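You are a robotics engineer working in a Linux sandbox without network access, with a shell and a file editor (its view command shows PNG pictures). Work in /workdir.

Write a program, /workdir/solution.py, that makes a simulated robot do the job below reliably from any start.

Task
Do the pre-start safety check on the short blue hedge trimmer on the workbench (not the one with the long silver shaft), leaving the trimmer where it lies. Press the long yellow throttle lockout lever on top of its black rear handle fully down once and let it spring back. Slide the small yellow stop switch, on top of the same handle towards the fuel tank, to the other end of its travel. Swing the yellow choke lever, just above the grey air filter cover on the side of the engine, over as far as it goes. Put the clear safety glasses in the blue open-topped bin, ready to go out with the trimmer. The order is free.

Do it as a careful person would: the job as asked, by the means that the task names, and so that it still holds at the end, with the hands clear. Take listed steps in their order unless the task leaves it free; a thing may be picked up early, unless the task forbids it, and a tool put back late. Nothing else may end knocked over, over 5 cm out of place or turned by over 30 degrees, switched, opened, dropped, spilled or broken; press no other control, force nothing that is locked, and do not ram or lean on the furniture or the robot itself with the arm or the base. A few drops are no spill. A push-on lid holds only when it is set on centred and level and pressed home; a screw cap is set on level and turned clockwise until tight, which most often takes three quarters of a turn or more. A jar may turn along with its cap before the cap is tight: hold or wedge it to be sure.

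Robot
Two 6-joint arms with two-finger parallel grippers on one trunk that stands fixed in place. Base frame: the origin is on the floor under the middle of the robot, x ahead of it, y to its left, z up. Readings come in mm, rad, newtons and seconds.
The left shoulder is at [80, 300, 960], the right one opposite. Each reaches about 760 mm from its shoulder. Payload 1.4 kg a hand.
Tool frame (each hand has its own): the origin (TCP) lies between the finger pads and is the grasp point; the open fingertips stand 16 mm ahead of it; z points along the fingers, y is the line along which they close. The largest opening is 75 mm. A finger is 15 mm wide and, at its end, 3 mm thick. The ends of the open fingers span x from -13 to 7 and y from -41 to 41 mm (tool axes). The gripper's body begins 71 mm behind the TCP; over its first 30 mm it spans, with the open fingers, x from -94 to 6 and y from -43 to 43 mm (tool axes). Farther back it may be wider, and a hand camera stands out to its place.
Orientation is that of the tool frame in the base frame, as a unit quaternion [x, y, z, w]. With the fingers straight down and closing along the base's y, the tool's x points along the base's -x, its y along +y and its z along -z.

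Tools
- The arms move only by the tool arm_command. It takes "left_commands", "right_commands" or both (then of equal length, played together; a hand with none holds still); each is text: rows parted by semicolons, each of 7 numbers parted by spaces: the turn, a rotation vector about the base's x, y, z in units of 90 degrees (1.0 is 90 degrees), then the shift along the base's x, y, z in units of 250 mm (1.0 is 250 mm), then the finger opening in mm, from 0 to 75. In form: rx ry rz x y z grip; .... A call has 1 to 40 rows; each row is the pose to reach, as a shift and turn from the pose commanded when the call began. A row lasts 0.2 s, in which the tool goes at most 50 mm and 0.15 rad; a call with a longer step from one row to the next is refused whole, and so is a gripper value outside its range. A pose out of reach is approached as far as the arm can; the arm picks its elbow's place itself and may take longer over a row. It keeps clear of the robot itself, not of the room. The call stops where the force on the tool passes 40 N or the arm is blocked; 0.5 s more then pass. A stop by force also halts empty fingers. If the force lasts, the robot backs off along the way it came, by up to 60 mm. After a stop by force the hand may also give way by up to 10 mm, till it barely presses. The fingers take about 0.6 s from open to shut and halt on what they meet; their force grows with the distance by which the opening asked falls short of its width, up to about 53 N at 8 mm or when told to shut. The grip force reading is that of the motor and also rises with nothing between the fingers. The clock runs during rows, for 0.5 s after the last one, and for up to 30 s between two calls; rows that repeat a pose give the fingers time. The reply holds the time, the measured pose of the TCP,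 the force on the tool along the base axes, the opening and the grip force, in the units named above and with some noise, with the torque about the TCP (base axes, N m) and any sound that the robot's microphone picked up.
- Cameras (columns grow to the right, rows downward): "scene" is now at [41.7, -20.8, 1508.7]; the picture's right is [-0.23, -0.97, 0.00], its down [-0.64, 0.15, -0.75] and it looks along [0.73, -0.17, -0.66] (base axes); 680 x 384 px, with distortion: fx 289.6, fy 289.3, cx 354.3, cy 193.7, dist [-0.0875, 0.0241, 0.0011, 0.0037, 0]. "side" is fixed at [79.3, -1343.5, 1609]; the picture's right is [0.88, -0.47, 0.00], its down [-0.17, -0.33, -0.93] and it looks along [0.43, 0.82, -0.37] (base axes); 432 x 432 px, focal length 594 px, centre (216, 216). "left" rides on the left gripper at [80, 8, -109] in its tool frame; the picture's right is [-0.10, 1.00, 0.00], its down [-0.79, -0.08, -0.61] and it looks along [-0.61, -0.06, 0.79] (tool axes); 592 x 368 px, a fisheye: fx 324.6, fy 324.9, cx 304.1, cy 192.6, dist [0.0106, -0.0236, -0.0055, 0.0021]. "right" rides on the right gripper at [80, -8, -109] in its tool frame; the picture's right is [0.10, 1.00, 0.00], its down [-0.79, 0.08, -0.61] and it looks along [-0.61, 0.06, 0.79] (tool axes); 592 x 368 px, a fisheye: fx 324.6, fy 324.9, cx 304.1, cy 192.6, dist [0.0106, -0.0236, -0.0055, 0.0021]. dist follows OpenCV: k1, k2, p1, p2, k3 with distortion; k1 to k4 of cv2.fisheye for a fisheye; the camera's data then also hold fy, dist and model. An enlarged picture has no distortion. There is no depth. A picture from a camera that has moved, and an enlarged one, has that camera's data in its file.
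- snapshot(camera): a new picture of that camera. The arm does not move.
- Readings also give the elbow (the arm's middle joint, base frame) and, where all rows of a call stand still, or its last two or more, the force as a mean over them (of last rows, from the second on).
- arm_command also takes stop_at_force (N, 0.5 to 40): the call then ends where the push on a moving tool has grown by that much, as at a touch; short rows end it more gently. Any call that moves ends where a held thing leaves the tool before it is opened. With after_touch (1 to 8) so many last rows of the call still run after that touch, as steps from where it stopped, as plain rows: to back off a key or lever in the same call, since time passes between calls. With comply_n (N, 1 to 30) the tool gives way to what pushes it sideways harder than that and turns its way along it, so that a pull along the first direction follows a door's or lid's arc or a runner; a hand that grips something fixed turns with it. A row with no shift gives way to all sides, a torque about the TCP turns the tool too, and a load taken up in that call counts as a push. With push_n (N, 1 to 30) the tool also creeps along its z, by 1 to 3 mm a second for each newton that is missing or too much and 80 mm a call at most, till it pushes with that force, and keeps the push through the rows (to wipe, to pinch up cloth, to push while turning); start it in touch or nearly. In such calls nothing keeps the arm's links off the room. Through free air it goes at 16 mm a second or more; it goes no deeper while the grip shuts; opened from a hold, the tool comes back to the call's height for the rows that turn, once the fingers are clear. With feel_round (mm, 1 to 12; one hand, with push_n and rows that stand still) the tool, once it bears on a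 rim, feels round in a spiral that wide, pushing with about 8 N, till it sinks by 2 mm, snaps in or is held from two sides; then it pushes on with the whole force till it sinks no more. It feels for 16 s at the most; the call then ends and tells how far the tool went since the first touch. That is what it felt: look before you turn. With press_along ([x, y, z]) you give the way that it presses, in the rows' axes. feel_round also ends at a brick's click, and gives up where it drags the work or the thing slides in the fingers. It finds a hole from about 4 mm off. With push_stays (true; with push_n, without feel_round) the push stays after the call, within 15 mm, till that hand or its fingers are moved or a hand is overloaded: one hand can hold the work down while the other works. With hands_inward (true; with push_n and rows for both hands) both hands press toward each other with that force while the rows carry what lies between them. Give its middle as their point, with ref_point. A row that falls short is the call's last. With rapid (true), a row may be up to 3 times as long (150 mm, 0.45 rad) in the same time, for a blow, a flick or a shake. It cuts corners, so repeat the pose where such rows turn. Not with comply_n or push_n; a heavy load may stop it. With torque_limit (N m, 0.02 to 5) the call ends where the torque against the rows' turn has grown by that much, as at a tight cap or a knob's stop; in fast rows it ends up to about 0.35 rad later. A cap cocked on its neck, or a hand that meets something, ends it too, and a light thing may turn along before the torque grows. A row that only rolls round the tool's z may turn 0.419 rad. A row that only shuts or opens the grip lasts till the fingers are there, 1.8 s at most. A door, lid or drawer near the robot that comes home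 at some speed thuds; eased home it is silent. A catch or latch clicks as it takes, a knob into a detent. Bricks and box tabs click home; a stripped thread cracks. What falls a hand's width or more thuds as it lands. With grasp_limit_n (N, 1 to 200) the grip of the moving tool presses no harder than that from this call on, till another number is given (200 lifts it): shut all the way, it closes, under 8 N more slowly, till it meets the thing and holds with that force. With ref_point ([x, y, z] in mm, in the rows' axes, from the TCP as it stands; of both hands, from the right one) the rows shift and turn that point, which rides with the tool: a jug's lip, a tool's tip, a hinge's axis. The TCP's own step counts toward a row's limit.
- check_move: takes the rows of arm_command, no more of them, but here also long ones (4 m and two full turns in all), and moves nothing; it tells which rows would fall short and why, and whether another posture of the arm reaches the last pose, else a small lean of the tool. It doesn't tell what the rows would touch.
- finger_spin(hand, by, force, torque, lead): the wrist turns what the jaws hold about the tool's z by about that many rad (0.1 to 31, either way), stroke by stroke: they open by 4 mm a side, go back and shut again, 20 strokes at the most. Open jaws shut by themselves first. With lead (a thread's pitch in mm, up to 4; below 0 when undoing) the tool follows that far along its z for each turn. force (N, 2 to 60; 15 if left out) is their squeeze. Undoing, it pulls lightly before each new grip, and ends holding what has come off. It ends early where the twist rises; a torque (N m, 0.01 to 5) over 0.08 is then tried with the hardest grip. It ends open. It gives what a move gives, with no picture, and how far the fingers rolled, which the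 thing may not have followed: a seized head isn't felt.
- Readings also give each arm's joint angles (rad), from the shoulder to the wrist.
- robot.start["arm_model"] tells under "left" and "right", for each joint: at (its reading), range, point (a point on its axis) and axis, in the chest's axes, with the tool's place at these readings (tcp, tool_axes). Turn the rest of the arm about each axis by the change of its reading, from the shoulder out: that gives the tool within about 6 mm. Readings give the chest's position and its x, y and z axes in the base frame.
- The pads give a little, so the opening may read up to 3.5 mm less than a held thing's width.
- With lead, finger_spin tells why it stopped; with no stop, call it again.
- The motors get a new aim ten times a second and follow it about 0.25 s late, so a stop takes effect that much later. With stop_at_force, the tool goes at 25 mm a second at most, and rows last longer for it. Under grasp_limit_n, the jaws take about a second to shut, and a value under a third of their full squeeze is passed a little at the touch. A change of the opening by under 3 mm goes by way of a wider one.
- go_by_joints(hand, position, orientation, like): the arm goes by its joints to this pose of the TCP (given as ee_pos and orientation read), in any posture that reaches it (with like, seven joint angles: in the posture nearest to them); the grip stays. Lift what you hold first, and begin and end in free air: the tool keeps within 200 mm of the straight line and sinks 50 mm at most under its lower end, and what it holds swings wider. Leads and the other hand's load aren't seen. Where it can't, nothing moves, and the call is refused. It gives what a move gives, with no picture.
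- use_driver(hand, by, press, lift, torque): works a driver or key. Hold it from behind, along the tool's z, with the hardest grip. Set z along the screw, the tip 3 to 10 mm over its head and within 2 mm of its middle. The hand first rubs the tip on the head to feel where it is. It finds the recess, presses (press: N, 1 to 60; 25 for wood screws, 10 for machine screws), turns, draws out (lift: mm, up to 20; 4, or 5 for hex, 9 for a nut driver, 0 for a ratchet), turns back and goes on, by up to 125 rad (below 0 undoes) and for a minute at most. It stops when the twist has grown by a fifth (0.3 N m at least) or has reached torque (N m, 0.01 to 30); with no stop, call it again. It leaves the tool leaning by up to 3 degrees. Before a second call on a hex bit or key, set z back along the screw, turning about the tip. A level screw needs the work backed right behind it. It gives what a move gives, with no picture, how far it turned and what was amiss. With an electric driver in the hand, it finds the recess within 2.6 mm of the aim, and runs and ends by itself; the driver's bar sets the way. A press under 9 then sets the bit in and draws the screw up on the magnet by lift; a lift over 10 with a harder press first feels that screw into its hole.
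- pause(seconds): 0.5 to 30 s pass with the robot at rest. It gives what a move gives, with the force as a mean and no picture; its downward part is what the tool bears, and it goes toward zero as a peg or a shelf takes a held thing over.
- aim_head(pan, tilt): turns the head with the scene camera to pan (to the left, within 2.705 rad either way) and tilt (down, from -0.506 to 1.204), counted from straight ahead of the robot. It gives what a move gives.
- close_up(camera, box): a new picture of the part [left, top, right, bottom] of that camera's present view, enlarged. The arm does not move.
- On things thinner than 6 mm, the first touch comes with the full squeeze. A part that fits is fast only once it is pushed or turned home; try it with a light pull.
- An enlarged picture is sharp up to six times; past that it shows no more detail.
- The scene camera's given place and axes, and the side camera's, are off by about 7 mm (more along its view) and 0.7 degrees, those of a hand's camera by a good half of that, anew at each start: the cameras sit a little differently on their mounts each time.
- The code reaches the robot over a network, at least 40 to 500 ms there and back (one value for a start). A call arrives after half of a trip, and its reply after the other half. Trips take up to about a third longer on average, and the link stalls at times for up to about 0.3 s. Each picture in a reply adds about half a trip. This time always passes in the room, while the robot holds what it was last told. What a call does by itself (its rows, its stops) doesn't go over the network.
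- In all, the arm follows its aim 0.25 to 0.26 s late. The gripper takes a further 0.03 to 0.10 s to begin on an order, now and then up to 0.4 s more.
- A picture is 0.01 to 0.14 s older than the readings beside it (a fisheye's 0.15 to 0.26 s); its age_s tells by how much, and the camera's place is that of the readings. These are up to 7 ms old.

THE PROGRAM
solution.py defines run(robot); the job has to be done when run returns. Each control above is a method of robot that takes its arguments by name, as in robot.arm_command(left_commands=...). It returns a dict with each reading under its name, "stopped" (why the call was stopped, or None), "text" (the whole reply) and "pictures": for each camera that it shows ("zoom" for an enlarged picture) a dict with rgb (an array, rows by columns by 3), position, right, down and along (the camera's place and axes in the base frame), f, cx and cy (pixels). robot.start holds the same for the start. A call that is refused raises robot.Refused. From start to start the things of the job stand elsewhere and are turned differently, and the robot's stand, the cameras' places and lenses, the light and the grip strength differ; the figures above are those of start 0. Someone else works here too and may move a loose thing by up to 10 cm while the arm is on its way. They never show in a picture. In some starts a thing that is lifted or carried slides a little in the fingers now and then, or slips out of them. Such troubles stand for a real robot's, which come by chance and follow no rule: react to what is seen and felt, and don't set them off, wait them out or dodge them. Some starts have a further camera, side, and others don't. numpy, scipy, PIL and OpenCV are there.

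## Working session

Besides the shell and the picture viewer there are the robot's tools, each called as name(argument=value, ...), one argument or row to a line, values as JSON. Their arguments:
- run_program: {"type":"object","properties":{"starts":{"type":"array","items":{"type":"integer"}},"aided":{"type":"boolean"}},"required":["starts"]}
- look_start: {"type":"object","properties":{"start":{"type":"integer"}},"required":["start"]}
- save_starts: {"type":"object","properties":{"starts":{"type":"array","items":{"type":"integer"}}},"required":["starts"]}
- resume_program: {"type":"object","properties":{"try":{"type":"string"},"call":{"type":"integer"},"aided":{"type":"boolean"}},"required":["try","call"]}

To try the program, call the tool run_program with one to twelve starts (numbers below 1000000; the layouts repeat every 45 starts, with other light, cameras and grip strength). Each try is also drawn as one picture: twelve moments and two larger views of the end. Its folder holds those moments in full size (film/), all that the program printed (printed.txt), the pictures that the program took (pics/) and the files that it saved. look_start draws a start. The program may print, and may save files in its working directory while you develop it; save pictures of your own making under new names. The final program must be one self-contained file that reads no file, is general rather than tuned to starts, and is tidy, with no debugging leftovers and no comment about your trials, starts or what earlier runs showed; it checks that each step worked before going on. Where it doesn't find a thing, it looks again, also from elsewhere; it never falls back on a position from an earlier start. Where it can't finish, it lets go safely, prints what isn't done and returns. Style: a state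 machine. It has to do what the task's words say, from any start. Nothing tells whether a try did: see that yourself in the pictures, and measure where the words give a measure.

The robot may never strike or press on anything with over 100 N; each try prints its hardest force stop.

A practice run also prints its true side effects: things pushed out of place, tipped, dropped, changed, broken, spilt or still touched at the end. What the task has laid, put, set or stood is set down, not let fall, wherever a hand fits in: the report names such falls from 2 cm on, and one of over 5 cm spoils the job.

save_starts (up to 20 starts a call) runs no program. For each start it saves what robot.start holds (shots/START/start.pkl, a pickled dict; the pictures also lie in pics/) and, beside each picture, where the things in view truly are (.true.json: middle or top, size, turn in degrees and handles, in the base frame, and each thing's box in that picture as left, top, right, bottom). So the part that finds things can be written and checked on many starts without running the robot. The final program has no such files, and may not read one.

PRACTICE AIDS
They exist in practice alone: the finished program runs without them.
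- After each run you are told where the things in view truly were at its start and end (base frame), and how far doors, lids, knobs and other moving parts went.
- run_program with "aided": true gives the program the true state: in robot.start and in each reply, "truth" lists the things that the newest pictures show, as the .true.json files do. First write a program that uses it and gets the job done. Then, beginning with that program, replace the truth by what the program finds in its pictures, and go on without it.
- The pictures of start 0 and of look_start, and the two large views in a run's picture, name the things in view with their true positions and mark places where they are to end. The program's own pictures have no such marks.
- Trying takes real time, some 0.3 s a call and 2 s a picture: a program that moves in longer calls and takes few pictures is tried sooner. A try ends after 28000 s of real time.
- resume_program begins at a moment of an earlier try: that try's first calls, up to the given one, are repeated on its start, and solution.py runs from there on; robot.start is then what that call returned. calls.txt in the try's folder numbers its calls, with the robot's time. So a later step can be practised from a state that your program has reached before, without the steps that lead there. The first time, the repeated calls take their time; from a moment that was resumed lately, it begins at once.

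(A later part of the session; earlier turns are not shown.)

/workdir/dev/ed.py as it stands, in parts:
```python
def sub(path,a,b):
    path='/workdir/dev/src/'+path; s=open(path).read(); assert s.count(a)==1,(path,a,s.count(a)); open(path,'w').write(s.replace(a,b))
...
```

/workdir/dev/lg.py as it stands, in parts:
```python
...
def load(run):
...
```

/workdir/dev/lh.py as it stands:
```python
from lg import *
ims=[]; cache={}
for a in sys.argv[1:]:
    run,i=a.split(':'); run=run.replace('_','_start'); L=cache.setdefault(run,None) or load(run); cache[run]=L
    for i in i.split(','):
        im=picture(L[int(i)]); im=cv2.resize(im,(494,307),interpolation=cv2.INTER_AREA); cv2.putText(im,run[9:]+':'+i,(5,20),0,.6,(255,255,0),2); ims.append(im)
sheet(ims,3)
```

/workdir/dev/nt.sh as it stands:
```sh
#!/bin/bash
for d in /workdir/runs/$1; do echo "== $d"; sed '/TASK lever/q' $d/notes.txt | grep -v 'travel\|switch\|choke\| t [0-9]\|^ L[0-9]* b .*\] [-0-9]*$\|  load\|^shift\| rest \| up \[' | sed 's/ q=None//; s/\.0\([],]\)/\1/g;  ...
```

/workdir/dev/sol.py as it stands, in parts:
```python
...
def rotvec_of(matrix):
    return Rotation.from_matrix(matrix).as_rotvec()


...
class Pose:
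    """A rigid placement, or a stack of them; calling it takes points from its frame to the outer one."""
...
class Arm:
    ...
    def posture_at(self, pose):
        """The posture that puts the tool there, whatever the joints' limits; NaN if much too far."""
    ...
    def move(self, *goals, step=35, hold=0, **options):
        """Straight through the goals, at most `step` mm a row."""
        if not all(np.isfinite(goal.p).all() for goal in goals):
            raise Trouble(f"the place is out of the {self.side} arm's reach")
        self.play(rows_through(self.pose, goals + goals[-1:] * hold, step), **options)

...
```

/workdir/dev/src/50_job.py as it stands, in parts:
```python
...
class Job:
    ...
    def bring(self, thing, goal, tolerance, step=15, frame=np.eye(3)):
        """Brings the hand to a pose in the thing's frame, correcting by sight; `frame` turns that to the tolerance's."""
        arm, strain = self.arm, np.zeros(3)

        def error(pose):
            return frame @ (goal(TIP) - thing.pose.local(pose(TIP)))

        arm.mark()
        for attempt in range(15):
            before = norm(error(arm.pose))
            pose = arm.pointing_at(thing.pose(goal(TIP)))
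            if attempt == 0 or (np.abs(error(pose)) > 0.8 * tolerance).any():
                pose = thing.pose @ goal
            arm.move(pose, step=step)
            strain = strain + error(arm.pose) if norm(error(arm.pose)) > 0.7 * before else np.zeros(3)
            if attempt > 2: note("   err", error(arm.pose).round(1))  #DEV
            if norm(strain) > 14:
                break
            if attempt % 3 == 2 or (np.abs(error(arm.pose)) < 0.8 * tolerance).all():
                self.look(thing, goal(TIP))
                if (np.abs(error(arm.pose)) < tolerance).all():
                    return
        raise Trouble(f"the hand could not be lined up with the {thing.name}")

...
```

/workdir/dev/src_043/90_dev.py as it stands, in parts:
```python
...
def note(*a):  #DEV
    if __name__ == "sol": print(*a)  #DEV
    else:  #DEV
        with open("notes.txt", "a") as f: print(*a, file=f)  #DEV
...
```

```bash
cd /workdir/dev; ./nt.sh '048_start306' 140; ./nt.sh '048_start314' 70; ./nt.sh '048_start285'; ./nt.sh '048_start294'
```

```text
== /workdir/runs/048_start306
TASK glasses 1|edge -212.0 0.29|direct 57 878|plan 0 57 24 x=-12 dip=78 lean=20 q=[27 51 43 63 -5 110] -> fall=27 low=-12 tilt=79 roll=-3 clear=7 q=[10 61 31 34 48 26]| L4 g 0.95 j=20/2 tip=[-8 20 76]| L5 g 0.20 LOST j=15/1 tip=[-21 -8 51]|TROUBLE the glasses could not be recognised from the hand|TASK glasses 2|edge -212.0 0.29|direct 364 881|staged 108 x=-12 dip=78 lean=0 -> fall=30 low=-12 tilt=79 roll=3 clear=14 q=[10 58 37 33 47 32]|stage left [555. -82. 946.] 96 [-31. 50. 50. 34. 20. 31.]|plan 0 108 33 x=28 dip=45 lean=10 q=[-25 46 56 34 25 37] -> fall=72 low=49 tilt=41 roll=-23 clear=-100 q=[-40 -9223372036854775808 -922337203685477580| L10 g 0.79 j=28/4 tip=[65 28 92]|TROUBLE the hand could not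 be lined up with the glasses|TASK glasses 3|edge -212.0 0.29|direct 308 888|staged 155 x=-12 dip=84 lean=0 -> fall=25 low=-12 tilt=70 roll=-2 clear=9 q=[10 59 35 33 40 23]|stage left [ 554. -112. 946.] 96 [-33. 50. 53. 25. 22. 28.]|plan 0 155 76 x=27 dip=39 lean=10 q=[-23 43 66 22 30 35] -> fall=64 low=46 tilt=31 roll=-15 clear=-100 q=[-40 -9223372036854775808 -922337203685477580| L15 g 0.78 j=28/4 tip=[62 24 84]| L16 g 0.67 j=5/0 tip=[ 41 -17 48]| L17 g 0.63 j=2/1 tip=[ 36 -13 49]| L18 g 0.76 j=4/0 tip=[ 22 -18 20]|gap 5.8| L19 g held 0.52/0.45 LOST j=9/4 tip=[ 13 -25 23]|release [-0.9 3.4 -8.8] 5.1 [-2.7 1.5 1.6]|[([573 -125 950] 99 11 [923 978])|gap 0.2|TASK glasses 4|edge -212.0 0.29|direct 38 1045|plan 0 38 14 x=-24 dip=90 lean=20 q=[15 42 56 63 6 110] -> fall=20 low=-12 tilt=65 roll=-4 clear=15 q=[5 62 31 27 31 12]| L24 g 0.84 j=25/5 tip=[ 0 19 67]|TROUBLE the hand could not be lined up with the glasses|TASK glasses 5|edge -212.0 0.29|direct 67 1036|staged 45 x=-18 dip=49 lean=0 -> fall=9 low=2 tilt=16 roll=7 clear=11 q=[2 61 31 34 9 15]|stage right [ 568. -211. 947.] -153 [ 8. 33. 68. 55. -16. -33.]|plan 0 45 28 x=30 dip=61 lean=20 q=[27 48 46 65 28 88] -> fall=47 low=31 tilt=29 roll=0 clear=8 q=[9 58 32 38 31 22]| L29 g 0.73 j=22/1 tip=[44 14 52]|TROUBLE the hand could not be lined up with the glasses|TASK glasses 6|edge -212.0 0.29|direct 71 1031|staged 46 x=-0 dip=48 lean=0 -> fall=10 low=2 tilt=18 roll=5 clear=10 q=[4 62 29 32 20 20]|stage right [ 553. -211. 947.] -123 [ 4. 31. 72. 66. -1. 110.]|plan 0 46 24 x=23 dip=84 lean=20 q=[28 48 46 66 4 -91] -> fall=36 low=6 tilt=68 roll=8 clear=15 q=[8 59 31 36 33 30]| L34 g 0.69 j=22/6 tip=[19 21 70]| L35 g 0.62 j=4/3 tip=[ 17 -14 50]| L36 g 0.59 j=8/2 tip=[ 16 -26 29]| L37 g 0.56 j=4/1 tip=[ 12 -25 20]|gap 6.2| L38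 g held 0.46/0.45 LOST j=7/1 tip=[ 13 -18 15]|release [ 0.6 0.1 -4.7] 5.3 [-1.5 0. 0.2]|[([564 -215 965] -123 6 [938 992])|gap 0.0|TASK glasses 7|edge -208.0 0.3|direct 9 1532|plan 0 9 2 x=-0 dip=48 lean=0 q=[6 31 76 43 -28 -38] -> fall=10 low=1 tilt=20 roll=8 clear=11 q=[4 62 30 30 24 24]| L43 g 0.81 j=22/6 tip=[ 26 -39 73]| L44 g 0.79 j=7/2 tip=[ 4 -17 46]| L45 g 0.76 j=3/0 tip=[ -7 -14 19]| L46 g 0.73 j=0/1 tip=[ -6 -20 17]|gap 3.9| L47 g held 0.60/0.60 j=3/3 tip=[ -7 -21 16]| L48 b 0.73/0.43 LOST j=74/4 tip=[ 172 -179 169]| L49 b 0.84/0.72 j=29/6 tip=[177 -73 159]| L50 g held 0.68/0.68 j=3/4 tip=[ -6 -18 16]|re 5 f10| L51 g held 0.64/0.64 j=6/1 tip=[-12 -17 16]| L53 b 0.78/0.70 j=12/1 tip=[-20 -41 216]|re 5 f8| L54 g held 0.75/0.75 j=4/3 tip=[-16 -15 15]| L56 b 0.91/0.81 j=18/2 tip=[-13 -41 170]|re 6 f10| L57 g held 0.62/0.62 j=1/1 tip=[-16 -16 16]| L59 b 0.95/0.76 j=23/0 tip=[-29 -56 122]|re 9 f10| L61 b 0.82/0.82 j=9/0 tip=[-40 -50 74]|re 10 f10|release [ 0.4 0.2 -10. ] 4.1 [11.5 0.4 4.1]|[([758 -337 965] 157 22 [916 1013])|gap 0.0| L62 b 0.77/0.76 j=22/3 tip=[ 68 -143 271]| pale 1018 0.83|[([760 -340 945] 153 0 [924 967])|
== /workdir/runs/048_start314
TASK glasses 1|edge -156.0 0.3|direct 226 500|staged 90 x=44 dip=85 lean=0 -> fall=21 low=-12 tilt=67 roll=-14 clear=3 q=[-4 59 30 29 6 -13]|stage right [ 638. -196. 944.] -139 [ 3. 38. 65. 48. -29. -71.]|plan 0 90 22 x=49 dip=61 lean=30 q=[12 46 57 32 -1 -43] -> fall=61 low=56 tilt=25 roll=18 clear=1 q=[-2 56 29 39 4 25]| L4 g 0.82 j=15/3 tip=[ 92 -20 95]| L5 g 0.86 j=5/1 tip=[56 -9 43]| L6 g 0.78 j=2/1 tip=[41 -3 18]|gap 3.9| L7 g held 0.76/0.51 LOST j=8/13 tip=[45 -5 25]|release [ 0.4 1.5 -6.7] 3.9 [-10.7 1.4 -0.9]|[([647 -209 949] -143 23 [914 984])|gap 0.0|TASK glasses 2|edge -156.0 0.3|direct 174 663|staged 183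 x=-40 dip=48 lean=0 -> fall=39 low=30 tilt=16 roll=8 clear=2 q=[-7 59 30 30 -22 -3]|plan 0 174 37 x=-51 dip=49 lean=10 q=[12 54 46 28 15 25] -> fall=41 low=34 tilt=14 roll=9 clear=2 q=[-9 60 29 29 -26 -3]| L12 g 0.76 j=15/3 tip=[-25 -29 86]| L13 g 0.52 LOST j=2/1 tip=[-41 -6 47]|TROUBLE the glasses could not be recognised from the hand|TASK glasses 3|edge -156.0 0.3|direct 197 652|staged 202 x=-47 dip=75 lean=0 -> fall=24 low=-0 tilt=44 roll=9 clear=2 q=[-6 60 28 32 -22 -2]|plan 0 197 22 x=-30 dip=45 lean=10 q=[9 52 47 34 -3 12] -> fall=49 low=41 tilt=16 roll=7 clear=2 q=[-8 59 27 34 -30 -9]| L18 g 0.86 j=14/4 tip=[ 0 -20 84]| L19 g 0.82 j=3/1 tip=[-22 -14 48]| L20 g 0.68 j=4/2 tip=[-36 -16 15]| L21 g 0.71 j=0/1 tip=[-42 -16 18]|gap 5.0| L22 g held 0.49/0.48 LOST j=8/5 tip=[-44 -8 20]| L23 b 0.87/0.93 j=14/4 tip=[-182 -4 181]| L24 g held 0.77/0.73 j=9/10 tip=[-44 -8 24]|re 181 f49| L25 g held 0.60/0.60 j=3/1 tip=[-41 -9 22]| L27 b 0.00/0.00 LOST j=0/0 tip=[-30 80 299]| L28 g held 0.71/0.71 j=2/1 tip=[-42 -10 24]| L30 b 0.87/0.47 j=4/1 tip=[ -1 77 198]|re 201 f54| L31 g held 0.73/0.73 j=1/0 tip=[-42 -10 23]| L33 b 0.86/0.70 j=4/1 tip=[ 7 79 189]|re 214 f58| L35 b 0.98/0.00 LOST j=20/0 tip=[ 43 68 140]|release [-4.3 0.7 17.5] 4.9 [-2.4 -0.6 0.2]|[([736 -344 972] -141 18 [929 1016])| !! None ['right hand out of reach approached as far as the arm can: row 3 (row 3: the arm is stretched; short by 8.0 mm and 0.0 rad)']|gap 0.0| L36 b 0.77/1.03 j=18/7 tip=[-32 -10 205]| pale 956 0.8|[([728 -342 945] -140 0 [924 967])|
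== /workdir/runs/048_start285
TASK glasses 1|edge -216.0 0.26|direct 30 620|plan 0 30 7 x=-12 dip=84 lean=10 q=[-60 12 99 58 -3 106] -> fall=17 low=-12 tilt=49 roll=8 clear=3 q=[-75 54 32 55 -15 -6]| L4 g 0.78 j=3/2 tip=[-7 -3 92]| L5 g 0.75 j=1/2 tip=[ -7 -14 52]| L6 g 0.73 j=5/2 tip=[ -7 -22 26]| L7 g 0.73 j=5/1 tip=[ -7 -19 15]| err [-0.1 0.7 -1.5]| L8 g 0.77 j=3/1 tip=[ -4 -23 26]| err [-1.4 1.5 -1.7]| L9 g 0.72 j=1/1 tip=[ -4 -23 24]|gap 5.3| L10 g held 0.61/0.58 j=6/4 tip=[ -2 -21 16]| L11 b 0.83/0.86 j=18/5 tip=[114 -48 153]| L12 g held 0.81/0.81 j=2/5 tip=[ -4 -22 15]|re 34 f14| L13 g held 0.84/0.84 j=1/2 tip=[ -3 -22 15]| L15 b 0.87/0.60 j=6/1 tip=[ 14 -80 222]|re 39 f15| L16 g held 0.84/0.84 j=2/1 tip=[ -3 -23 17]| L18 b 0.90/0.77 j=9/0 tip=[ 9 -72 174]|re 35 f13| L20 b 0.95/0.73 j=8/1 tip=[ 0 -67 126]|re 35 f15| L22 b 0.96/0.60 j=5/1 tip=[ -3 -76 84]|re 34 f15|release [ -0.1 -1.1 -18. ] 5.5 [ 1. -0.4 5.4]|[([217 -858 977] 122 43 [911 1043]) ([167 -877 982] 112 0 [920 1045])]|gap 0.0| L23 b 0.88/1.00 j=14/2 tip=[ 81 -3 315]| pale 821 0.8|[([220 -856 965] 123 24 [915 1014]) ([167 -877 982] 112 0 [920 1045])]|
== /workdir/runs/048_start294
TASK glasses 1|edge -212.0 0.3|direct 50 1193|plan 0 50 15 x=45 dip=85 lean=20 q=[11 22 87 54 -11 74] -> fall=20 low=-12 tilt=68 roll=-13 clear=3 q=[-13 60 29 31 15 -6]| L4 g 0.92 j=19/2 tip=[ 50 -48 87]| L5 g 0.90 j=1/0 tip=[ 43 -17 52]| L6 g 0.81 j=11/3 tip=[ 43 -11 31]| L7 g 0.70 j=3/2 tip=[ 38 -11 18]|gap 4.8| L8 g held 0.83/0.75 j=10/2 tip=[ 35 -13 11]| L9 b 0.89/0.72 j=26/5 tip=[-168 -2 148]| L10 g held 0.96/0.96 j=4/3 tip=[ 33 -12 15]|re 131 f37| L11 g held 0.70/0.70 j=4/1 tip=[ 37 -10 12]| L13 b 0.00/0.00 LOST j=0/0 tip=[ 6 -65 265]| L14 g held 0.86/0.86 j=5/1 tip=[ 33 -13 14]| L16 b 0.68/0.00 LOST j=28/2 tip=[ -1 -85 218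]| L17 g held 0.58/0.58 j=0/1 tip=[ 33 -13 14]| L19 b 0.82/0.40 LOST j=17/2 tip=[ 30 -49 164]| L21 b 1.00/0.00 LOST j=20/0 tip=[ 51 -48 130]|release [ -1.8 -0.9 -16.1] 4.8 [-13.6 2.8 -0.8]|[([741 -489 984] -82 72 [907 1062])|gap 0.0| L22 b 0.95/1.03 j=31/4 tip=[-118 -2 290]| pale 1413 0.6|[([751 -492 944] -97 90 [920 969])|
```

```bash
cd /workdir/dev; grep -v 'switch\|choke' ../runs/048_start306/notes.txt | sed -n '1,75p' | cut -c1-200; python3 lh.py 048_306:4,5,10,15,24,29
```

```text
  travel left 11 [211. 332.]
  travel right 11 [211. 345.]
 L0 t 116/118 [728 204 912] 0 -0.0 -0.0 0.0
TASK glasses 1
 L1 b 0.98/0.90 [ 757 -375  901] -146
 L2 g 0.88 rest 0 [541  16 912] 103
 L3 g 0.76 up [0.01 0.   1.  ] hid 0.0 [544  16 909] 104
edge -212.0 0.29
direct 57 878
plan 0 57 24 x=-12 dip=78 fwd=6 lean=20 q=[27, 51, 43, 63, -5, 110] -> fall=27 low=-12 tilt=79 roll=-3 clear=7 q=[10, 61, 31, 34, 48, 26]
  travel right 17 [222. 352. 425. 323.]
shift right [1.3 0.  1.4]
  travel right 27 [ 73.  23.  30. 186.]
 L4 g 0.95 j=20/2 tip=[-8 20 76] gap=26
 L5 g 0.20 LOST j=15/1 tip=[-21  -8  51] gap=26
TROUBLE the glasses could not be recognised from the hand
  travel right 27 [102.  47.  52. 155.]
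 L6 t 114/118 [728 204 912] 0 -0.0 -0.0 0.0
TASK glasses 2
 L7 b 0.97/0.90 [ 758 -375  900] -146
 L8 g 0.86 rest 0 [583 -23 911] 97
 L9 g 0.81 up [-0.01 -0.    1.  ] hid 0.0 [587 -23 908] 96
edge -212.0 0.29
direct 364 881
staged 108 x=-12 dip=78 fwd=6 lean=0 q=None -> fall=30 low=-12 tilt=79 roll=3 clear=14 q=[10, 58, 37, 33, 47, 32]
stage left [555. -82. 946.] 96 [-31.  50.  50.  34.  20.  31.]
plan 0 108 33 x=28 dip=45 fwd=-7 lean=10 q=[-25, 46, 56, 34, 25, 37] -> fall=72 low=49 tilt=41 roll=-23 clear=-100 q=[-40, -9223372036854775808, -9223372036854775808, -9223372036854775808, 24, -20]
  travel left 17 [218. 328. 442. 667.]
shift left [-6.4 -0.2 11.5]
  travel left 24 [ 75.   7.  31. 289.]
 L10 g 0.79 j=28/4 tip=[65 28 92] gap=26
TROUBLE the hand could not be lined up with the glasses
  travel left 25 [101.  44.  76. 323.]
 L11 t 114/118 [728 204 912] 0 -0.0 -0.0 0.0
TASK glasses 3
 L12 b 0.97/0.88 [ 758 -375  901] -146
 L13 g 0.89 rest 0 [584 -23 910] 96
 L14 g 0.81 up [-0.01  0.    1.  ] hid 0.0 [587 -23 908] 96
edge -212.0 0.29
direct 308 888
staged 155 x=-12 dip=84 fwd=8 lean=0 q=None -> fall=25 low=-12 tilt=70 roll=-2 clear=9 q=[10, 59, 35, 33, 40, 23]
stage left [ 554. -112.  946.] 96 [-33.  50.  53.  25.  22.  28.]
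plan 0 155 76 x=27 dip=39 fwd=-5 lean=10 q=[-23, 43, 66, 22, 30, 35] -> fall=64 low=46 tilt=31 roll=-15 clear=-100 q=[-40, -9223372036854775808, -9223372036854775808, -9223372036854775808, 23, -12]
  travel left 24 [ 65.  21.  33. 295.]
 L15 g 0.78 j=28/4 tip=[62 24 84] gap=26
 L16 g 0.67 j=5/0 tip=[ 41 -17  48] gap=26
 L17 g 0.63 j=2/1 tip=[ 36 -13  49] gap=26
 L18 g 0.76 j=4/0 tip=[ 22 -18  20] gap=26
gap 5.8
  load 5.1 [([589.0, -28.0, 992.0], 99.0, 13, [965.0, 1019.0]), ([751.0, -378.0, 982.0], -146.0, 0, [920.0, 1045.0])]
 L19 g held 0.52/0.45 LOST j=9/4 tip=[ 13 -25  23] gap=5
  travel left 3 [ 46.  -5. 111.]
release [-0.9  3.4 -8.8] 5.1 [-2.7  1.5  1.6]
[([573.0, -125.0, 950.0], 99.0, 11, [923.0, 978.0]), ([751.0, -378.0, 982.0], -146.0, 0, [920.0, 1045.0])]
gap 0.2
  travel left 29 [ 78.  12. 188.]
 L20 t 115/116 [728 204 912] 0 -0.0 -0.0 0.0
TASK glasses 4
 L21 b 0.97/0.88 [ 758 -375  900] -146
 L22 g 0.79 rest 0 [ 562 -121  914] 100
 L23 g 0.69 up [0.02 0.   1.  ] hid 0.0 [ 562 -121  913] 101
edge -212.0 0.29
direct 38 1045
plan 0 38 14 x=-24 dip=90 fwd=18 lean=20 q=[15, 42, 56, 63, 6, 110] -> fall=20 low=-12 tilt=65 roll=-4 clear=15 q=[5, 62, 31, 27, 31, 12]
  travel right 22 [78. 60. 34. 92.]
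 L24 g 0.84 j=25/5 tip=[ 0 19 67] gap=26
TROUBLE the hand could not be lined up with the glasses
  travel right 22 [104.  73.  46.  92.]
 L25 t 114/118 [728 204 912] 0 -0.0 -0.0 0.0
TASK glasses 5
 L26 b 0.98/0.90 [ 757 -375  901] -146
 L27 g 0.81 rest 0 [ 564 -121  915] 102
 L28 g 0.70 up [0.02 0.01 1.  ] hid 0.0 [ 565 -121  914] 102
edge -212.0 0.29
direct 67 1036
(614, 1482, 3)
```

View /workdir/dev/v.png

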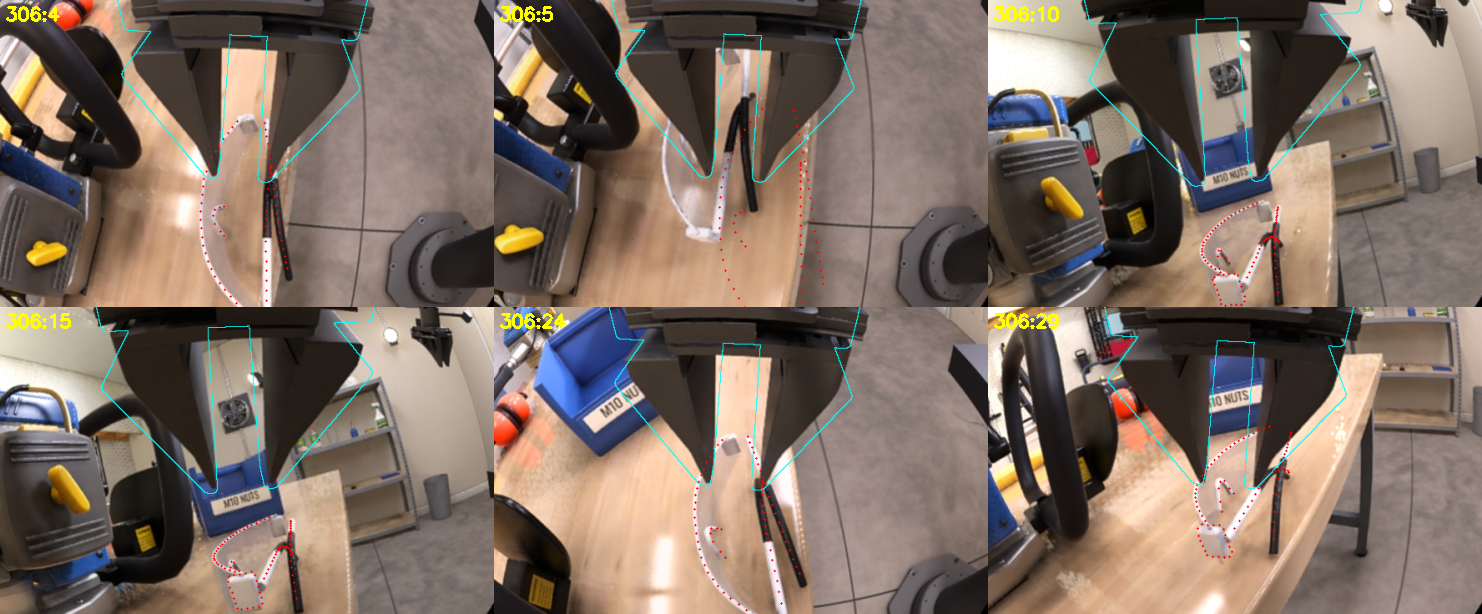

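```bash
cd /workdir/runs/048_start306; ls; grep -n "" calls.txt | sed -n '20,100p' | cut -c1-170
```

```text
calls.txt
film
film.png
log0.pkl
log1.pkl
notes.txt
pics
printed.txt
solution.py
20:20 36.3 s arm_command
21:21 36.5 s snapshot
22:22 38.1 s arm_command
23:23 44.2 s arm_command
24:24 45.3 s aim_head
25:25 45.4 s snapshot
26:26 45.8 s close_up
27:27 46.2 s close_up
28:28 48.4 s close_up
29:29 50.1 s close_up
30:30 51.8 s aim_head
31:31 51.8 s snapshot
32:32 78.7 s arm_command
33:33 78.7 s close_up
34:34 84.2 s arm_command
35:35 84.2 s snapshot
36:36 86.0 s arm_command
37:37 86.8 s arm_command
38:38 88.6 s arm_command
39:39 94.2 s arm_command
40:40 95.3 s aim_head
41:41 95.4 s snapshot
42:42 95.7 s close_up
43:43 96.2 s close_up
44:44 98.1 s close_up
45:45 100.0 s close_up
46:46 101.7 s aim_head
47:47 101.8 s snapshot
48:48 130.1 s arm_command
49:49 130.2 s snapshot
50:50 131.8 s arm_command
51:51 131.8 s snapshot
52:52 133.0 s arm_command
53:53 133.1 s snapshot
54:54 134.9 s arm_command
55:55 135.0 s snapshot
56:56 137.6 s arm_command
57:57 139.0 s arm_command
58:58 139.1 s snapshot
59:59 140.6 s arm_command
60:60 141.8 s arm_command
61:61 143.5 s arm_command
62:62 143.6 s snapshot
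63:63 145.2 s arm_command
64:64 147.1 s arm_command
65:65 149.8 s arm_command
66:66 150.6 s arm_command
67:67 157.1 s arm_command
68:68 158.2 s aim_head
69:69 158.2 s snapshot
70:70 158.6 s close_up
71:71 159.0 s close_up
72:72 161.0 s close_up
73:73 162.6 s close_up
74:74 164.3 s aim_head
75:75 164.3 s snapshot
76:76 172.6 s arm_command
77:77 172.6 s snapshot
78:78 174.2 s arm_command
79:79 175.7 s arm_command
80:80 180.7 s arm_command
81:81 181.9 s aim_head
82:82 182.0 s snapshot
83:83 182.3 s close_up
84:84 182.8 s close_up
85:85 184.9 s close_up
86:86 186.6 s close_up
87:87 188.3 s aim_head
88:88 188.4 s snapshot
89:89 213.9 s arm_command
90:90 214.0 s snapshot
91:91 215.5 s arm_command
92:92 216.4 s arm_command
93:93 222.3 s arm_command
94:94 223.5 s aim_head
95:95 223.5 s snapshot
96:96 223.9 s close_up
97:97 224.3 s close_up
98:98 226.2 s close_up
99:99 227.7 s close_up
100:100 229.4 s aim_head
```

```bash
cd /workdir/dev; python3 - <<'E'
from lg import *
L=load('048_start306')
for i in (10,15,24,29,34,43):
    e=L[i]; print(i, e['T'].p.round(), e['P'].p.round(), Pose(*e['prior']).p.round(), np.degrees(rotvec_of(e['P'].R@e['prior'][0].T)).round(1))
E
ls ../runs/048_start306/pics | head -50; cat ../runs/048_start306/printed.txt | head; grep -c . ../runs/*/notes.txt | wc -l; grep -l "lined up" ../runs/*/notes.txt
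```

```text
10 [ 559.   38. 1014.] [594. -27. 904.] [575. -22. 920.] [ 2.6  2.2 -1.1]
15 [ 564.   36. 1008.] [597. -28. 907.] [575. -22. 920.] [ 3.   1.9 -0.2]
24 [ 552. -134. 1017.] [ 570. -122.  933.] [ 556. -120.  920.] [ 1.7  4.8 -0.8]
29 [ 543.  -75. 1006.] [ 572. -114.  937.] [ 559. -120.  920.] [-0.4 -1.  -0.9]
34 [ 545. -101. 1018.] [ 583. -119.  936.] [ 559. -120.  920.] [-0.  -5.4 -1.8]
43 [ 530. -216. 1018.] [ 587. -217.  933.] [ 560. -208.  920.] [-0.1 -6.1  0.7]
000_left.json
000_left.png
000_right.json
000_right.png
000_scene.json
000_scene.png
000_side.json
000_side.png
010_scene.json
010_scene.png
011_zoom.json
011_zoom.png
012_zoom.json
012_zoom.png
013_zoom.json
013_zoom.png
014_zoom.json
014_zoom.png
017_scene.json
017_scene.png
020_zoom.json
020_zoom.png
023_right.json
023_right.png
026_right.json
026_right.png
031_scene.json
031_scene.png
032_zoom.json
032_zoom.png
033_zoom.json
033_zoom.png
034_zoom.json
034_zoom.png
035_zoom.json
035_zoom.png
038_scene.json
038_scene.png
041_zoom.json
041_zoom.png
044_left.json
044_left.png
051_scene.json
051_scene.png
052_zoom.json
052_zoom.png
053_zoom.json
053_zoom.png
054_zoom.json
054_zoom.png
Trouble: the glasses could not be recognised from the hand.
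solution.py:1841: RuntimeWarning: invalid value encountered in cast
  return f"x={hand.p[0]:.0f} dip={np.degrees(np.arccos(abs(load.R[2, 0]))):.0f} fwd={load(GLASSES_MIDDLE)[0]:.0f} lean={lean:.0f} q={G and arm.posture_at(G @ hand).round().astype(int).tolist()} -> fall={rel(load(GLASSES_MIDDLE))[2] - 28:.0f} low={pts[:, 2].min() - 3:.0f} tilt={np.degrees(np.arccos((rel @ load).R[2, 2])):.0f} roll={elevation(rel.R[:, 1]):.0f} clear={clearance(room, *arm.spheres(B @ rel, 26)):.0f} q={arm.posture_at(B @ rel).round().astype(int).tolist()}"  #DEV
Trouble: the hand could not be lined up with the glasses.
Trouble: the hand could not be lined up with the glasses.
Trouble: the hand could not be lined up with the glasses.
The whole job is done.
125
../runs/027_start15/notes.txt
../runs/027_start23/notes.txt
../runs/032_start134/notes.txt
../runs/033_start126/notes.txt
../runs/033_start134/notes.txt
../runs/035_start179/notes.txt
../runs/036_start134/notes.txt
../runs/037_start33/notes.txt
../runs/048_start306/notes.txt
```

```bash
cd /workdir/dev; python3 - <<'E'
from ed import *
sub('50_job.py','''            arm.move(pose, step=step)
            strain =''','''            q0, e0, lead0 = arm.posture_at(arm.pose), error(arm.pose), arm.lead  #DEV
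            arm.move(pose, step=step)
            note("   bring", attempt, e0.round(), error(arm.pose).round(), "want", (arm.posture_at(pose) - q0).round(1), "got", (arm.posture_at(arm.pose) - q0).round(1), "lead", (arm.lead - lead0).round(1), arm.force.round())  #DEV
            strain =''')
sub('50_job.py','''            if attempt > 2: note("   err", error(arm.pose).round(1))  #DEV
''','')
sub('90_dev.py','''q={arm.posture_at(B @ rel).round().astype(int).tolist()}"''','''q={np.nan_to_num(arm.posture_at(B @ rel)).round().astype(int).tolist()}"''')
E
sed -i "s/grep -v 'travel/grep -v 'bring\\\\|travel/" nt.sh; ./build.sh xg.py
```

```text
(no output)
```

run_program(
  starts=[306],
)

```text
start 306: the program ran to its end; ended at 352 s after 184 calls; force stops 1, the hardest at 40 N; side effects: trimmer lockout was not taken as far as it goes; trimmer choke was not taken as far as it goes; picture: runs/049_start306/film.png
truly, at the start (base frame, mm): short hedge trimmer throttle lockout lever middle [740.0, 338.0, 1046.0], turned to -0.0 degrees (shut 0.0, open 9.0); short hedge trimmer stop switch middle [740.0, 279.0, 1065.0], slid to -0.0 (shut 0.0, open 11.0); short hedge trimmer choke lever middle [678.0, 67.0, 1065.0], turned to 0.0 degrees (shut 0.0, open 45.0); safety glasses middle [549.0, 10.0, 941.0], turned 103.0 degrees; parts bin middle [751.0, -378.0, 982.0], turned -146.0 degrees; safety glasses right temple middle [525.0, 9.0, 947.0], turned to -0.0 degrees (shut 0.0, open 88.0); safety glasses left temple middle [520.0, -1.0, 947.0], turned to 0.0 degrees (shut 0.0, open 88.0); short hedge trimmer primer bulb middle [682.0, 126.0, 995.0], slid to -0.0 (shut 0.0, open 6.0); short hedge trimmer filter cover knob middle [636.0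, 73.0, 1023.0], turned to 0.0 degrees (shut 0.0, open 90.0); short hedge trimmer air filter cover middle [651.0, 73.0, 1024.0], turned to 0.0 degrees (shut 0.0, open 100.0); short hedge trimmer throttle trigger middle [740.0, 300.0, 1012.0], turned to -0.0 degrees (shut 0.0, open 22.0); short hedge trimmer fuel cap middle [740.0, 198.0, 1062.0], turned -90.0 degrees; short hedge trimmer starter handle middle [695.0, 163.0, 1123.0], slid to -0.0 (shut 0.0, open 450.0); short hedge trimmer middle [742.0, 154.0, 1024.0], turned -90.0 degrees
truly, at the end (base frame, mm): short hedge trimmer throttle lockout lever middle [740.0, 338.0, 1046.0], turned to -0.0 degrees (shut 0.0, open 9.0); short hedge trimmer stop switch middle [740.0, 279.0, 1065.0], slid to -0.0 (shut 0.0, open 11.0); short hedge trimmer choke lever middle [678.0, 67.0, 1065.0], turned to 0.0 degrees (shut 0.0, open 45.0); safety glasses middle [732.0, -342.0, 945.0], turned -176.0 degrees; parts bin middle [751.0, -378.0, 982.0], turned -146.0 degrees
truly, parts that move: short hedge trimmer throttle lockout lever turns from 0 (shut) to 9 (open) degrees: -0 at the start, -0 to -0 on the way, -0 at the end; short hedge trimmer stop switch slides from 0 (shut) to 11 (open) mm: -0 at the start, -0 to -0 on the way, -0 at the end; short hedge trimmer choke lever turns from 0 (shut) to 45 (open) degrees: 0 at the start, 0 to 0 on the way, 0 at the end; safety glasses right temple turns from 0 (shut) to 88 (open) degrees: -0 at the start, -0 to 3.3 on the way, 2.8 at the end; safety glasses left temple turns from 0 (shut) to 88 (open) degrees: 0 at the start, 0 to 9.1 on the way, 4 at the end; short hedge trimmer primer bulb slides from 0 (shut) to 6 (open) mm: -0 at the start, -0 to -0 on the way, -0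 at the end; short hedge trimmer filter cover knob turns from 0 (shut) to 90 (open) degrees: 0 at the start, 0 to 0 on the way, 0 at the end; short hedge trimmer air filter cover turns from 0 (shut) to 100 (open) degrees: 0 at the start, 0 to 0 on the way, 0 at the end
Trouble: the hand could not be lined up with the glasses.
Trouble: the right arm was stopped: stopped in row 9 (right hand): the force on the tool passed its limit at 40 N (the readings are from after the stop); the commanded pose is now the measured one.
Trouble: the glasses could not be recognised from the hand.
The whole job is done.
```

```bash
cd /workdir/dev; grep 'bring\|TROUBLE\|^plan\|TASK' ../runs/049_start306/notes.txt | sed 's/  */ /g; s/\. / /g' | cut -c1-220
```

```text
TASK glasses 1
plan 0 57 24 x=-12 dip=78 fwd=6 lean=20 q=[27, 51, 43, 63, -4, 110] -> fall=28 low=-12 tilt=80 roll=-3 clear=7 q=[11, 61, 32, 33, 50, 26]
 bring 0 [ 3 -30 -18.] [ 0 4 -8.] want [-0.3 6.5 -6.8 -2.9 0.5 -0.5] got [-0.4 6.8 -8.7 -2.7 0.7 -0.8] lead [-0.3 0 -0 -0.6 0.5 -0.4] [-10 -4 -3.]
 bring 1 [ 0 4 -8.] [-0 -4 14.] want [ 0.1 -0.3 1.9 -0.2 -0.2 0.3] got [ 0.2 1.4 0.9 1.3 -0 0.6] lead [ 0.2 -0.9 0.6 0 -0.5 0.4] [10 4 3.]
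TROUBLE the hand could not be lined up with the glasses
TASK glasses 2
plan 0 57 15 x=-30 dip=61 fwd=-16 lean=20 q=[30, 46, 50, 50, -14, -57] -> fall=50 low=31 tilt=33 roll=4 clear=14 q=[4, 60, 32, 29, 24, 18]
 bring 0 [ 4 -32 -18.] [ 0 2 -2.] want [-0.1 3.9 -1 -7.1 1.8 0.6] got [-0.2 4 -1.5 -7.1 1.6 0.4] lead [-0.3 0 0 0 0.5 0.4] [7 4 5.]
 bring 1 [-2 5 -2.] [ 2 -1 2.] want [ 0 -0 0 1.2 0.2 0 ] got [-0.1 0.4 -0.6 2.1 0.2 -0 ] lead [ 0 -0 0 0.6 0 0 ] [1 1 2.]
 bring 0 [ 8 -13 -27.] [ 1 -1 2.] want [ 0.7 0.2 7.2 -10.3 1.4 0.4] got [ 0.5 0.6 6.6 -9.6 1.1 0.3] lead [ 0.3 0 0.6 -0.6 0 0 ] [4 0 3.]
TASK glasses 3
plan 0 36 31 x=38 dip=48 fwd=-12 lean=0 q=[13, 47, 54, 51, 45, 57] -> fall=6 low=2 tilt=17 roll=11 clear=3 q=[4, 64, 30, 30, 26, 28]
 bring 0 [ -4 26 -21.] [ 2 0 -4.] want [ -0.5 -10.8 23.5 -13.6 -1.2 -2.1] got [ -0.6 -11.2 23.5 -13.8 -0.8 -1.9] lead [-0 -1.6 0.6 -0.6 -0.5 -0.4] [6 3 2.]
 bring 1 [ 2 0 -4.] [-1 -4 1.] want [ 0 0 -0 0.4 -1.1 -0 ] got [ 0 -0.4 1.2 0.1 -1.1 -0.6] lead [ 0 0 -0 0.6 0 0 ] [8 4 1.]
 bring 2 [-1 -4 1.] [-1 -0 -1.] want [ 0 -0 0 -1 0.3 0 ] got [-0 -0.1 0.2 -1.2 0.1 0.2] lead [ 0 0 0 -0.6 0.5 0 ] [-8 -3 -4.]
 bring 3 [-0 2 5.] [ 2 2 -3.] want [ 0.4 0.7 -2.1 3 1.6 2.7] got [ 0.2 0.8 -2.9 3.3 1.7 2.9] lead [ 0.3 1.5 -0.6 0.6 0 0.4] [-4 -2 -0.]
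 bring 4 [ 2 2 -3.] [-2 1 -0.] want [ 0 -0 0 0.6 -1 0 ] got [ 0.1 0 0.2 0.1 -1 -0 ] lead [ 0 -0 0 0 -0.5 0 ] [-2 -2 0.]
 bring 0 [-13 -6 -30.] [-1 -0 2.] want [-1.6 1.2 5 -7.8 -0.5 -3.1] got [-1.6 1.7 4.6 -7.4 -0.5 -3.3] lead [-0.3 0 0.6 -0.6 0 -0.4] [-2 -1 2.]
TROUBLE the right arm was stopped: stopped in row 9 (right hand): the force on the tool passed its limit at 40 N (the readings are from after the stop); the commanded pose is now the measured one
TASK glasses 4
plan 0 28 9 x=-16 dip=66 fwd=15 lean=20 q=[3, 38, 62, 60, 22, 87] -> fall=15 low=-12 tilt=44 roll=5 clear=4 q=[5, 58, 41, 18, 32, 20]
 bring 0 [-29 -19 -26.] [-2 -5 1.] want [-2 2.5 3 -8.2 2.6 -1.6] got [-1.9 2.4 2.8 -6.9 2.4 -1.6] lead [-0.3 0 0.6 0 0 -0.4] [-5 -1 -1.]
 bring 1 [-2 -5 1.] [ 1 -0 3.] want [ 0 0 0 -1.1 0.5 0 ] got [-0.1 0.1 0.8 -1.8 0.6 -0.2] lead [ 0 -0 0 0 0 0.] [-4 1 -0.]
TROUBLE the glasses could not be recognised from the hand
TASK glasses 5
plan 0 43 16 x=-34 dip=85 fwd=22 lean=20 q=[-3, 37, 65, 58, -7, 89] -> fall=22 low=-12 tilt=73 roll=6 clear=15 q=[10, 60, 30, 34, 46, 33]
 bring 0 [-19 -19 -28.] [-2 -3 -1.] want [ 0 5 -2.4 -3.7 2.9 -0.4] got [ 0.1 4.4 -1.7 -3.5 2.9 -0.3] lead [ 0 0 -0 -0 0.5 -0.4] [-2 1 -1.]
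 bring 0 [ -6 -13 -30.] [ 2 1 -0.] want [-0 2 3.9 -7.2 -0.3 -0.1] got [-0.1 2.5 3.1 -6.7 -0.1 -0.3] lead [-0.1 0 0.6 0 -0.5 0 ] [ 3 -1 1.]
```

```bash
cd /workdir/dev; grep -v 'bring\|switch\|choke' ../runs/049_start306/notes.txt | sed -n '/TASK glasses 2/,/TASK glasses 5/p' | sed 's/  */ /g; s/\. / /g' | cut -c1-170
```

```text
TASK glasses 2
 L6 b 0.98/0.90 [ 758 -375 901] -146
 L7 g 0.88 rest 0 [541 16 912] 103
 L8 g 0.79 up [-0 -0 1.] hid 0.0 [544 16 909] 103
edge -212.0 0.29
direct 98 892
staged 57 x=-26 dip=73 fwd=22 lean=0 q=None -> fall=17 low=-12 tilt=49 roll=8 clear=16 q=[5, 61, 33, 24, 33, 25]
stage right [ 553 -315 946.] 103 [-10 40 59 64 -32 -96.]
plan 0 57 15 x=-30 dip=61 fwd=-16 lean=20 q=[30, 46, 50, 50, -14, -57] -> fall=50 low=31 tilt=33 roll=4 clear=14 q=[4, 60, 32, 29, 24, 18]
 travel right 26 [ 74 49 31 162.]
 L9 g 0.91 j=23/5 tip=[-39 24 65] gap=26
 L10 g 0.71 j=4/2 tip=[-34 -13 49] gap=26
 L11 g 0.75 j=2/0 tip=[-37 -8 45] gap=26
 L12 g 0.75 j=4/2 tip=[-31 -24 16] gap=26
gap 4.4
 load 4.4 []
 L13 g held 0.72/0.64 j=5/10 tip=[-28 -12 13] gap=4
 travel right 20 [64 24 7.]
release [-0.8 0.8 -3.4] 4.7 [-11.6 2.8 -3.2]
[]
gap 0.3
 travel right 27 [135 208 34.]
 L14 t 114/118 [728 204 912] 0
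TASK glasses 3
 L15 b 0.97/0.88 [ 758 -375 900] -146
 L16 g 0.77 rest 0 [ 561 -288 916] 101
 L17 g 0.60 up [0.03 0.01 1 ] hid 0.0 LOST [ 561 -288 916] 101
 L18 g 0.47 rest 90 [847 -86 942] -2
 L19 g 0.31 up [0 1 0.04] hid 1.0 LOST [853 -85 944] 0
 L20 g 0.51 rest -90 [ 857 -162 949] 1
 L21 g 0.34 up [-0 -1 0.08] hid 0.6 LOST [ 815 -160 944] -4
 L22 g 0.41 rest 180 LOST [ 542 -247 955] -63
 L23 g 0.46 rest 0 [ 660 -287 917] -147
 L24 g 0.44 up [-0.04 0.99 0.1 ] hid 0.0 LOST [ 691 -246 935] 25
 L25 g 0.54 rest 90 [ 991 -448 939] 149
 L26 g 0.27 up [-0.01 -1 0.03] hid 0.0 LOST [1036 -386 945] 152
 L27 g 0.54 rest -90 [ 843 -162 947] 0
 L28 g 0.30 up [-0.01 1 -0.01] hid 1.0 LOST [841 -85 943] -2
 L29 g 0.51 rest 180 [856 -99 973] -6
 L30 g 0.31 up [ 0 -1 0.09] hid 0.6 LOST [ 814 -160 942] -5
 L31 g 0.75 rest 0 [ 560 -288 917] 101
 L32 g 0.59 up [0.02 0.01 1 ] hid 0.0 LOST [ 562 -289 915] 101
 L33 g 0.46 rest 90 [ 491 -302 935] 129
 L34 g 0.61 up [0.03 0.01 1 ] hid 0.0 LOST [ 558 -287 919] 101
 L35 g 0.39 rest -90 LOST [ 527 -300 952] -91
 L36 g 0.43 rest 180 LOST [ 542 -247 955] -63
 L37 g 0.56 rest 0 [870 193 921] 12
 L38 g 0.36 up [-0.06 -0.07 1 ] hid 1.0 LOST [881 186 924] 32
 L39 g 0.65 rest 90 [801 -74 944] 171
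 L40 g 0.41 up [ 0.04 -1 0.01] hid 1.0 LOST [844 -2 958] 172
 L41 g 0.42 rest -90 LOST [776 124 951] 21
 L42 g 0.48 rest 180 [888 -29 954] -180
 L43 g 0.39 up [ 0.02 -1 0.01] hid 1.0 LOST [857 -3 948] 173
 L44 g 0.49 rest 0 [ 690 -261 922] -146
 L45 g 0.37 up [-0.02 0.99 0.12] hid 0.0 LOST [ 691 -246 935] 25
 L46 g 0.62 rest 90 [865 -86 941] -0
 L47 g 0.31 up [-0.01 -0.02 -1 ] hid 1.0 LOST [ 838 -108 963] -178
 L48 g 0.57 rest -90 [ 856 -162 949] 2
 L49 g 0.31 up [-0 1 -0.03] hid 1.0 LOST [822 -85 944] -3
 L50 g 0.47 rest 180 [861 -99 967] -6
 L51 g 0.30 up [-0.02 -1 0.05] hid 0.6 LOST [ 822 -161 945] -3
 L52 g 0.47 rest 0 [988 132 915] -153
 L53 g 0.40 up [-0.03 -1 0.01] hid 1.0 LOST [974 162 955] -108
 L54 g 0.35 rest 90 LOST [702 273 943] 47
 L55 g 0.39 rest -90 LOST [787 249 953] 34
 L56 g 0.40 rest 180 LOST [1003 66 959] -107
 L57 g 0.20 rest 0 LOST [ 904 -512 915] -141
 L58 g 0.18 rest 90 LOST [ 874 -479 938] 40
 L59 g 0.24 rest -90 LOST [ 722 -431 947] 143
 L60 g 0.31 rest 180 LOST [ 946 -589 960] -159
 L61 g 0.25 rest 0 LOST [834 367 915] -77
 L62 g 0.39 rest 90 LOST [805 363 942] 94
 L63 g 0.44 rest -90 LOST [731 321 956] 84
 L64 g 0.35 rest 180 LOST [863 377 962] 88
 L65 g 0.26 rest 0 LOST [1065 -735 919] -82
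 L66 g 0.29 rest 90 LOST [1031 -742 937] 86
 L67 g 0.24 rest -90 LOST [ 672 -401 944] -33
 L68 g 0.40 rest 180 LOST [1132 -756 963] -57
 L69 g 0.40 rest 0 LOST [782 260 925] 37
 L70 g 0.41 rest 90 LOST [812 329 937] 51
 L71 g 0.44 rest -90 LOST [778 244 949] 24
 L72 g 0.40 rest 180 LOST [805 264 961] -152
 travel right 18 [161 156 132 168.]
 L73 g 0.73 rest 0 j=18/6 tip=[170 106 152] gap=74
 L74 g 0.75 up [-0.02 -0.09 1 ] hid 0.0 [ 586 -296 936] 98
edge -208.0 0.27
direct 36 2288
plan 0 36 31 x=38 dip=48 fwd=-12 lean=0 q=[13, 47, 54, 51, 45, 57] -> fall=6 low=2 tilt=17 roll=11 clear=3 q=[4, 64, 30, 30, 26, 28]
 travel right 15 [74 67 40 55.]
 L75 g 0.60 j=37/2 tip=[ 49 -34 68] gap=26
 L76 g 0.65 j=6/2 tip=[ 46 -10 42] gap=26
 L77 g 0.64 j=4/1 tip=[44 -9 49] gap=26
 L78 g 0.72 j=7/1 tip=[ 27 -19 17] gap=26
gap 4.9
 load 5.0 []
 L79 g held 0.69/0.69 j=4/1 tip=[ 31 -15 15] gap=5
 travel right 15 [ 95 119 15.]
 L80 b 0.80/0.80 j=33/5 tip=[ 139 -144 155] gap=5
 load 5.0 []
 L81 g held 0.78/0.78 j=5/1 tip=[ 26 -16 14] gap=5
replan 5 x=33 dip=48 fwd=-12 lean=0 q=None -> fall=4 low=2 tilt=13 roll=8 clear=2 q=[1, 63, 30, 26, 20, 22]
 travel right 9 [160 136 54.]
 load 5.0 []
 L82 g held 0.69/0.69 j=1/1 tip=[ 24 -16 15] gap=5
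 L83 b watch 0.92/0.73 d=7 False [ 739 -368 920] -147
 L84 b 0.74/0.80 j=17/1 tip=[-13 -44 203] gap=5
replan 4 x=31 dip=48 fwd=-11 lean=0 q=None -> fall=4 low=2 tilt=13 roll=7 clear=2 q=[3, 62, 30, 28, 24, 24]
 load 5.0 []
 L85 g held 0.74/0.74 j=1/0 tip=[ 24 -17 15] gap=5
 L86 b watch 0.88/0.73 d=7 False [ 739 -368 920] -147
 L87 b 0.93/0.90 j=14/0 tip=[-21 -52 165] gap=5
replan 5 x=31 dip=48 fwd=-11 lean=0 q=None -> fall=4 low=2 tilt=12 roll=7 clear=3 q=[2, 62, 30, 28, 22, 23]
 load 5.0 []
 L88 g held 0.75/0.75 j=4/1 tip=[ 28 -15 15] gap=5
 L89 b watch 0.81/0.77 d=7 False [ 739 -368 920] -147
 L90 b 0.96/0.79 j=12/1 tip=[-28 -51 120] gap=5
replan 7 x=35 dip=48 fwd=-13 lean=0 q=None -> fall=5 low=2 tilt=14 roll=9 clear=2 q=[2, 63, 30, 26, 20, 22]
 load 5.0 []
 L91 b watch 0.69/0.67 d=7 False [ 730 -361 920] -145
 L92 b 0.86/0.90 j=11/3 tip=[-35 -48 51] gap=5
replan 6 x=35 dip=48 fwd=-13 lean=0 q=None -> fall=4 low=2 tilt=13 roll=9 clear=3 q=[2, 63, 29, 25, 22, 22]
 !! stopped in row 9 (right hand): the force on the tool passed its limit at 40 N (the readings are from after the stop); the commanded pose is now the measured one []
TROUBLE the right arm was stopped: stopped in row 9 (right hand): the force on the tool passed its limit at 40 N (the readings are from after the stop); the commanded pos
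 travel right 10 [ 82 115 31.]
release [ 3.3 -0 -2.7] 5.2 [-7.3 -2.7 2.1]
[]
gap 0.1
 travel right 21 [104 121 55.]
 L93 t 112/116 [728 204 912] 0
TASK glasses 4
 L94 b 0.98/0.88 [ 757 -375 901] -146
 L95 g 0.86 rest 0 [ 555 -288 919] 103
 L96 g 0.67 up [0.02 0.02 1 ] hid 0.0 [ 559 -289 915] 104
edge -208.0 0.29
direct 28 2145
plan 0 28 9 x=-16 dip=66 fwd=15 lean=20 q=[3, 38, 62, 60, 22, 87] -> fall=15 low=-12 tilt=44 roll=5 clear=4 q=[5, 58, 41, 18, 32, 20]
 travel right 19 [ 76 108 31 34.]
 L97 g 0.84 j=24/5 tip=[21 5 74] gap=26
 L98 g 0.34 LOST j=26/3 tip=[-30 -9 58] gap=26
TROUBLE the glasses could not be recognised from the hand
 travel right 19 [110 111 57 39.]
 L99 t 113/116 [728 204 912] 0
TASK glasses 5
```

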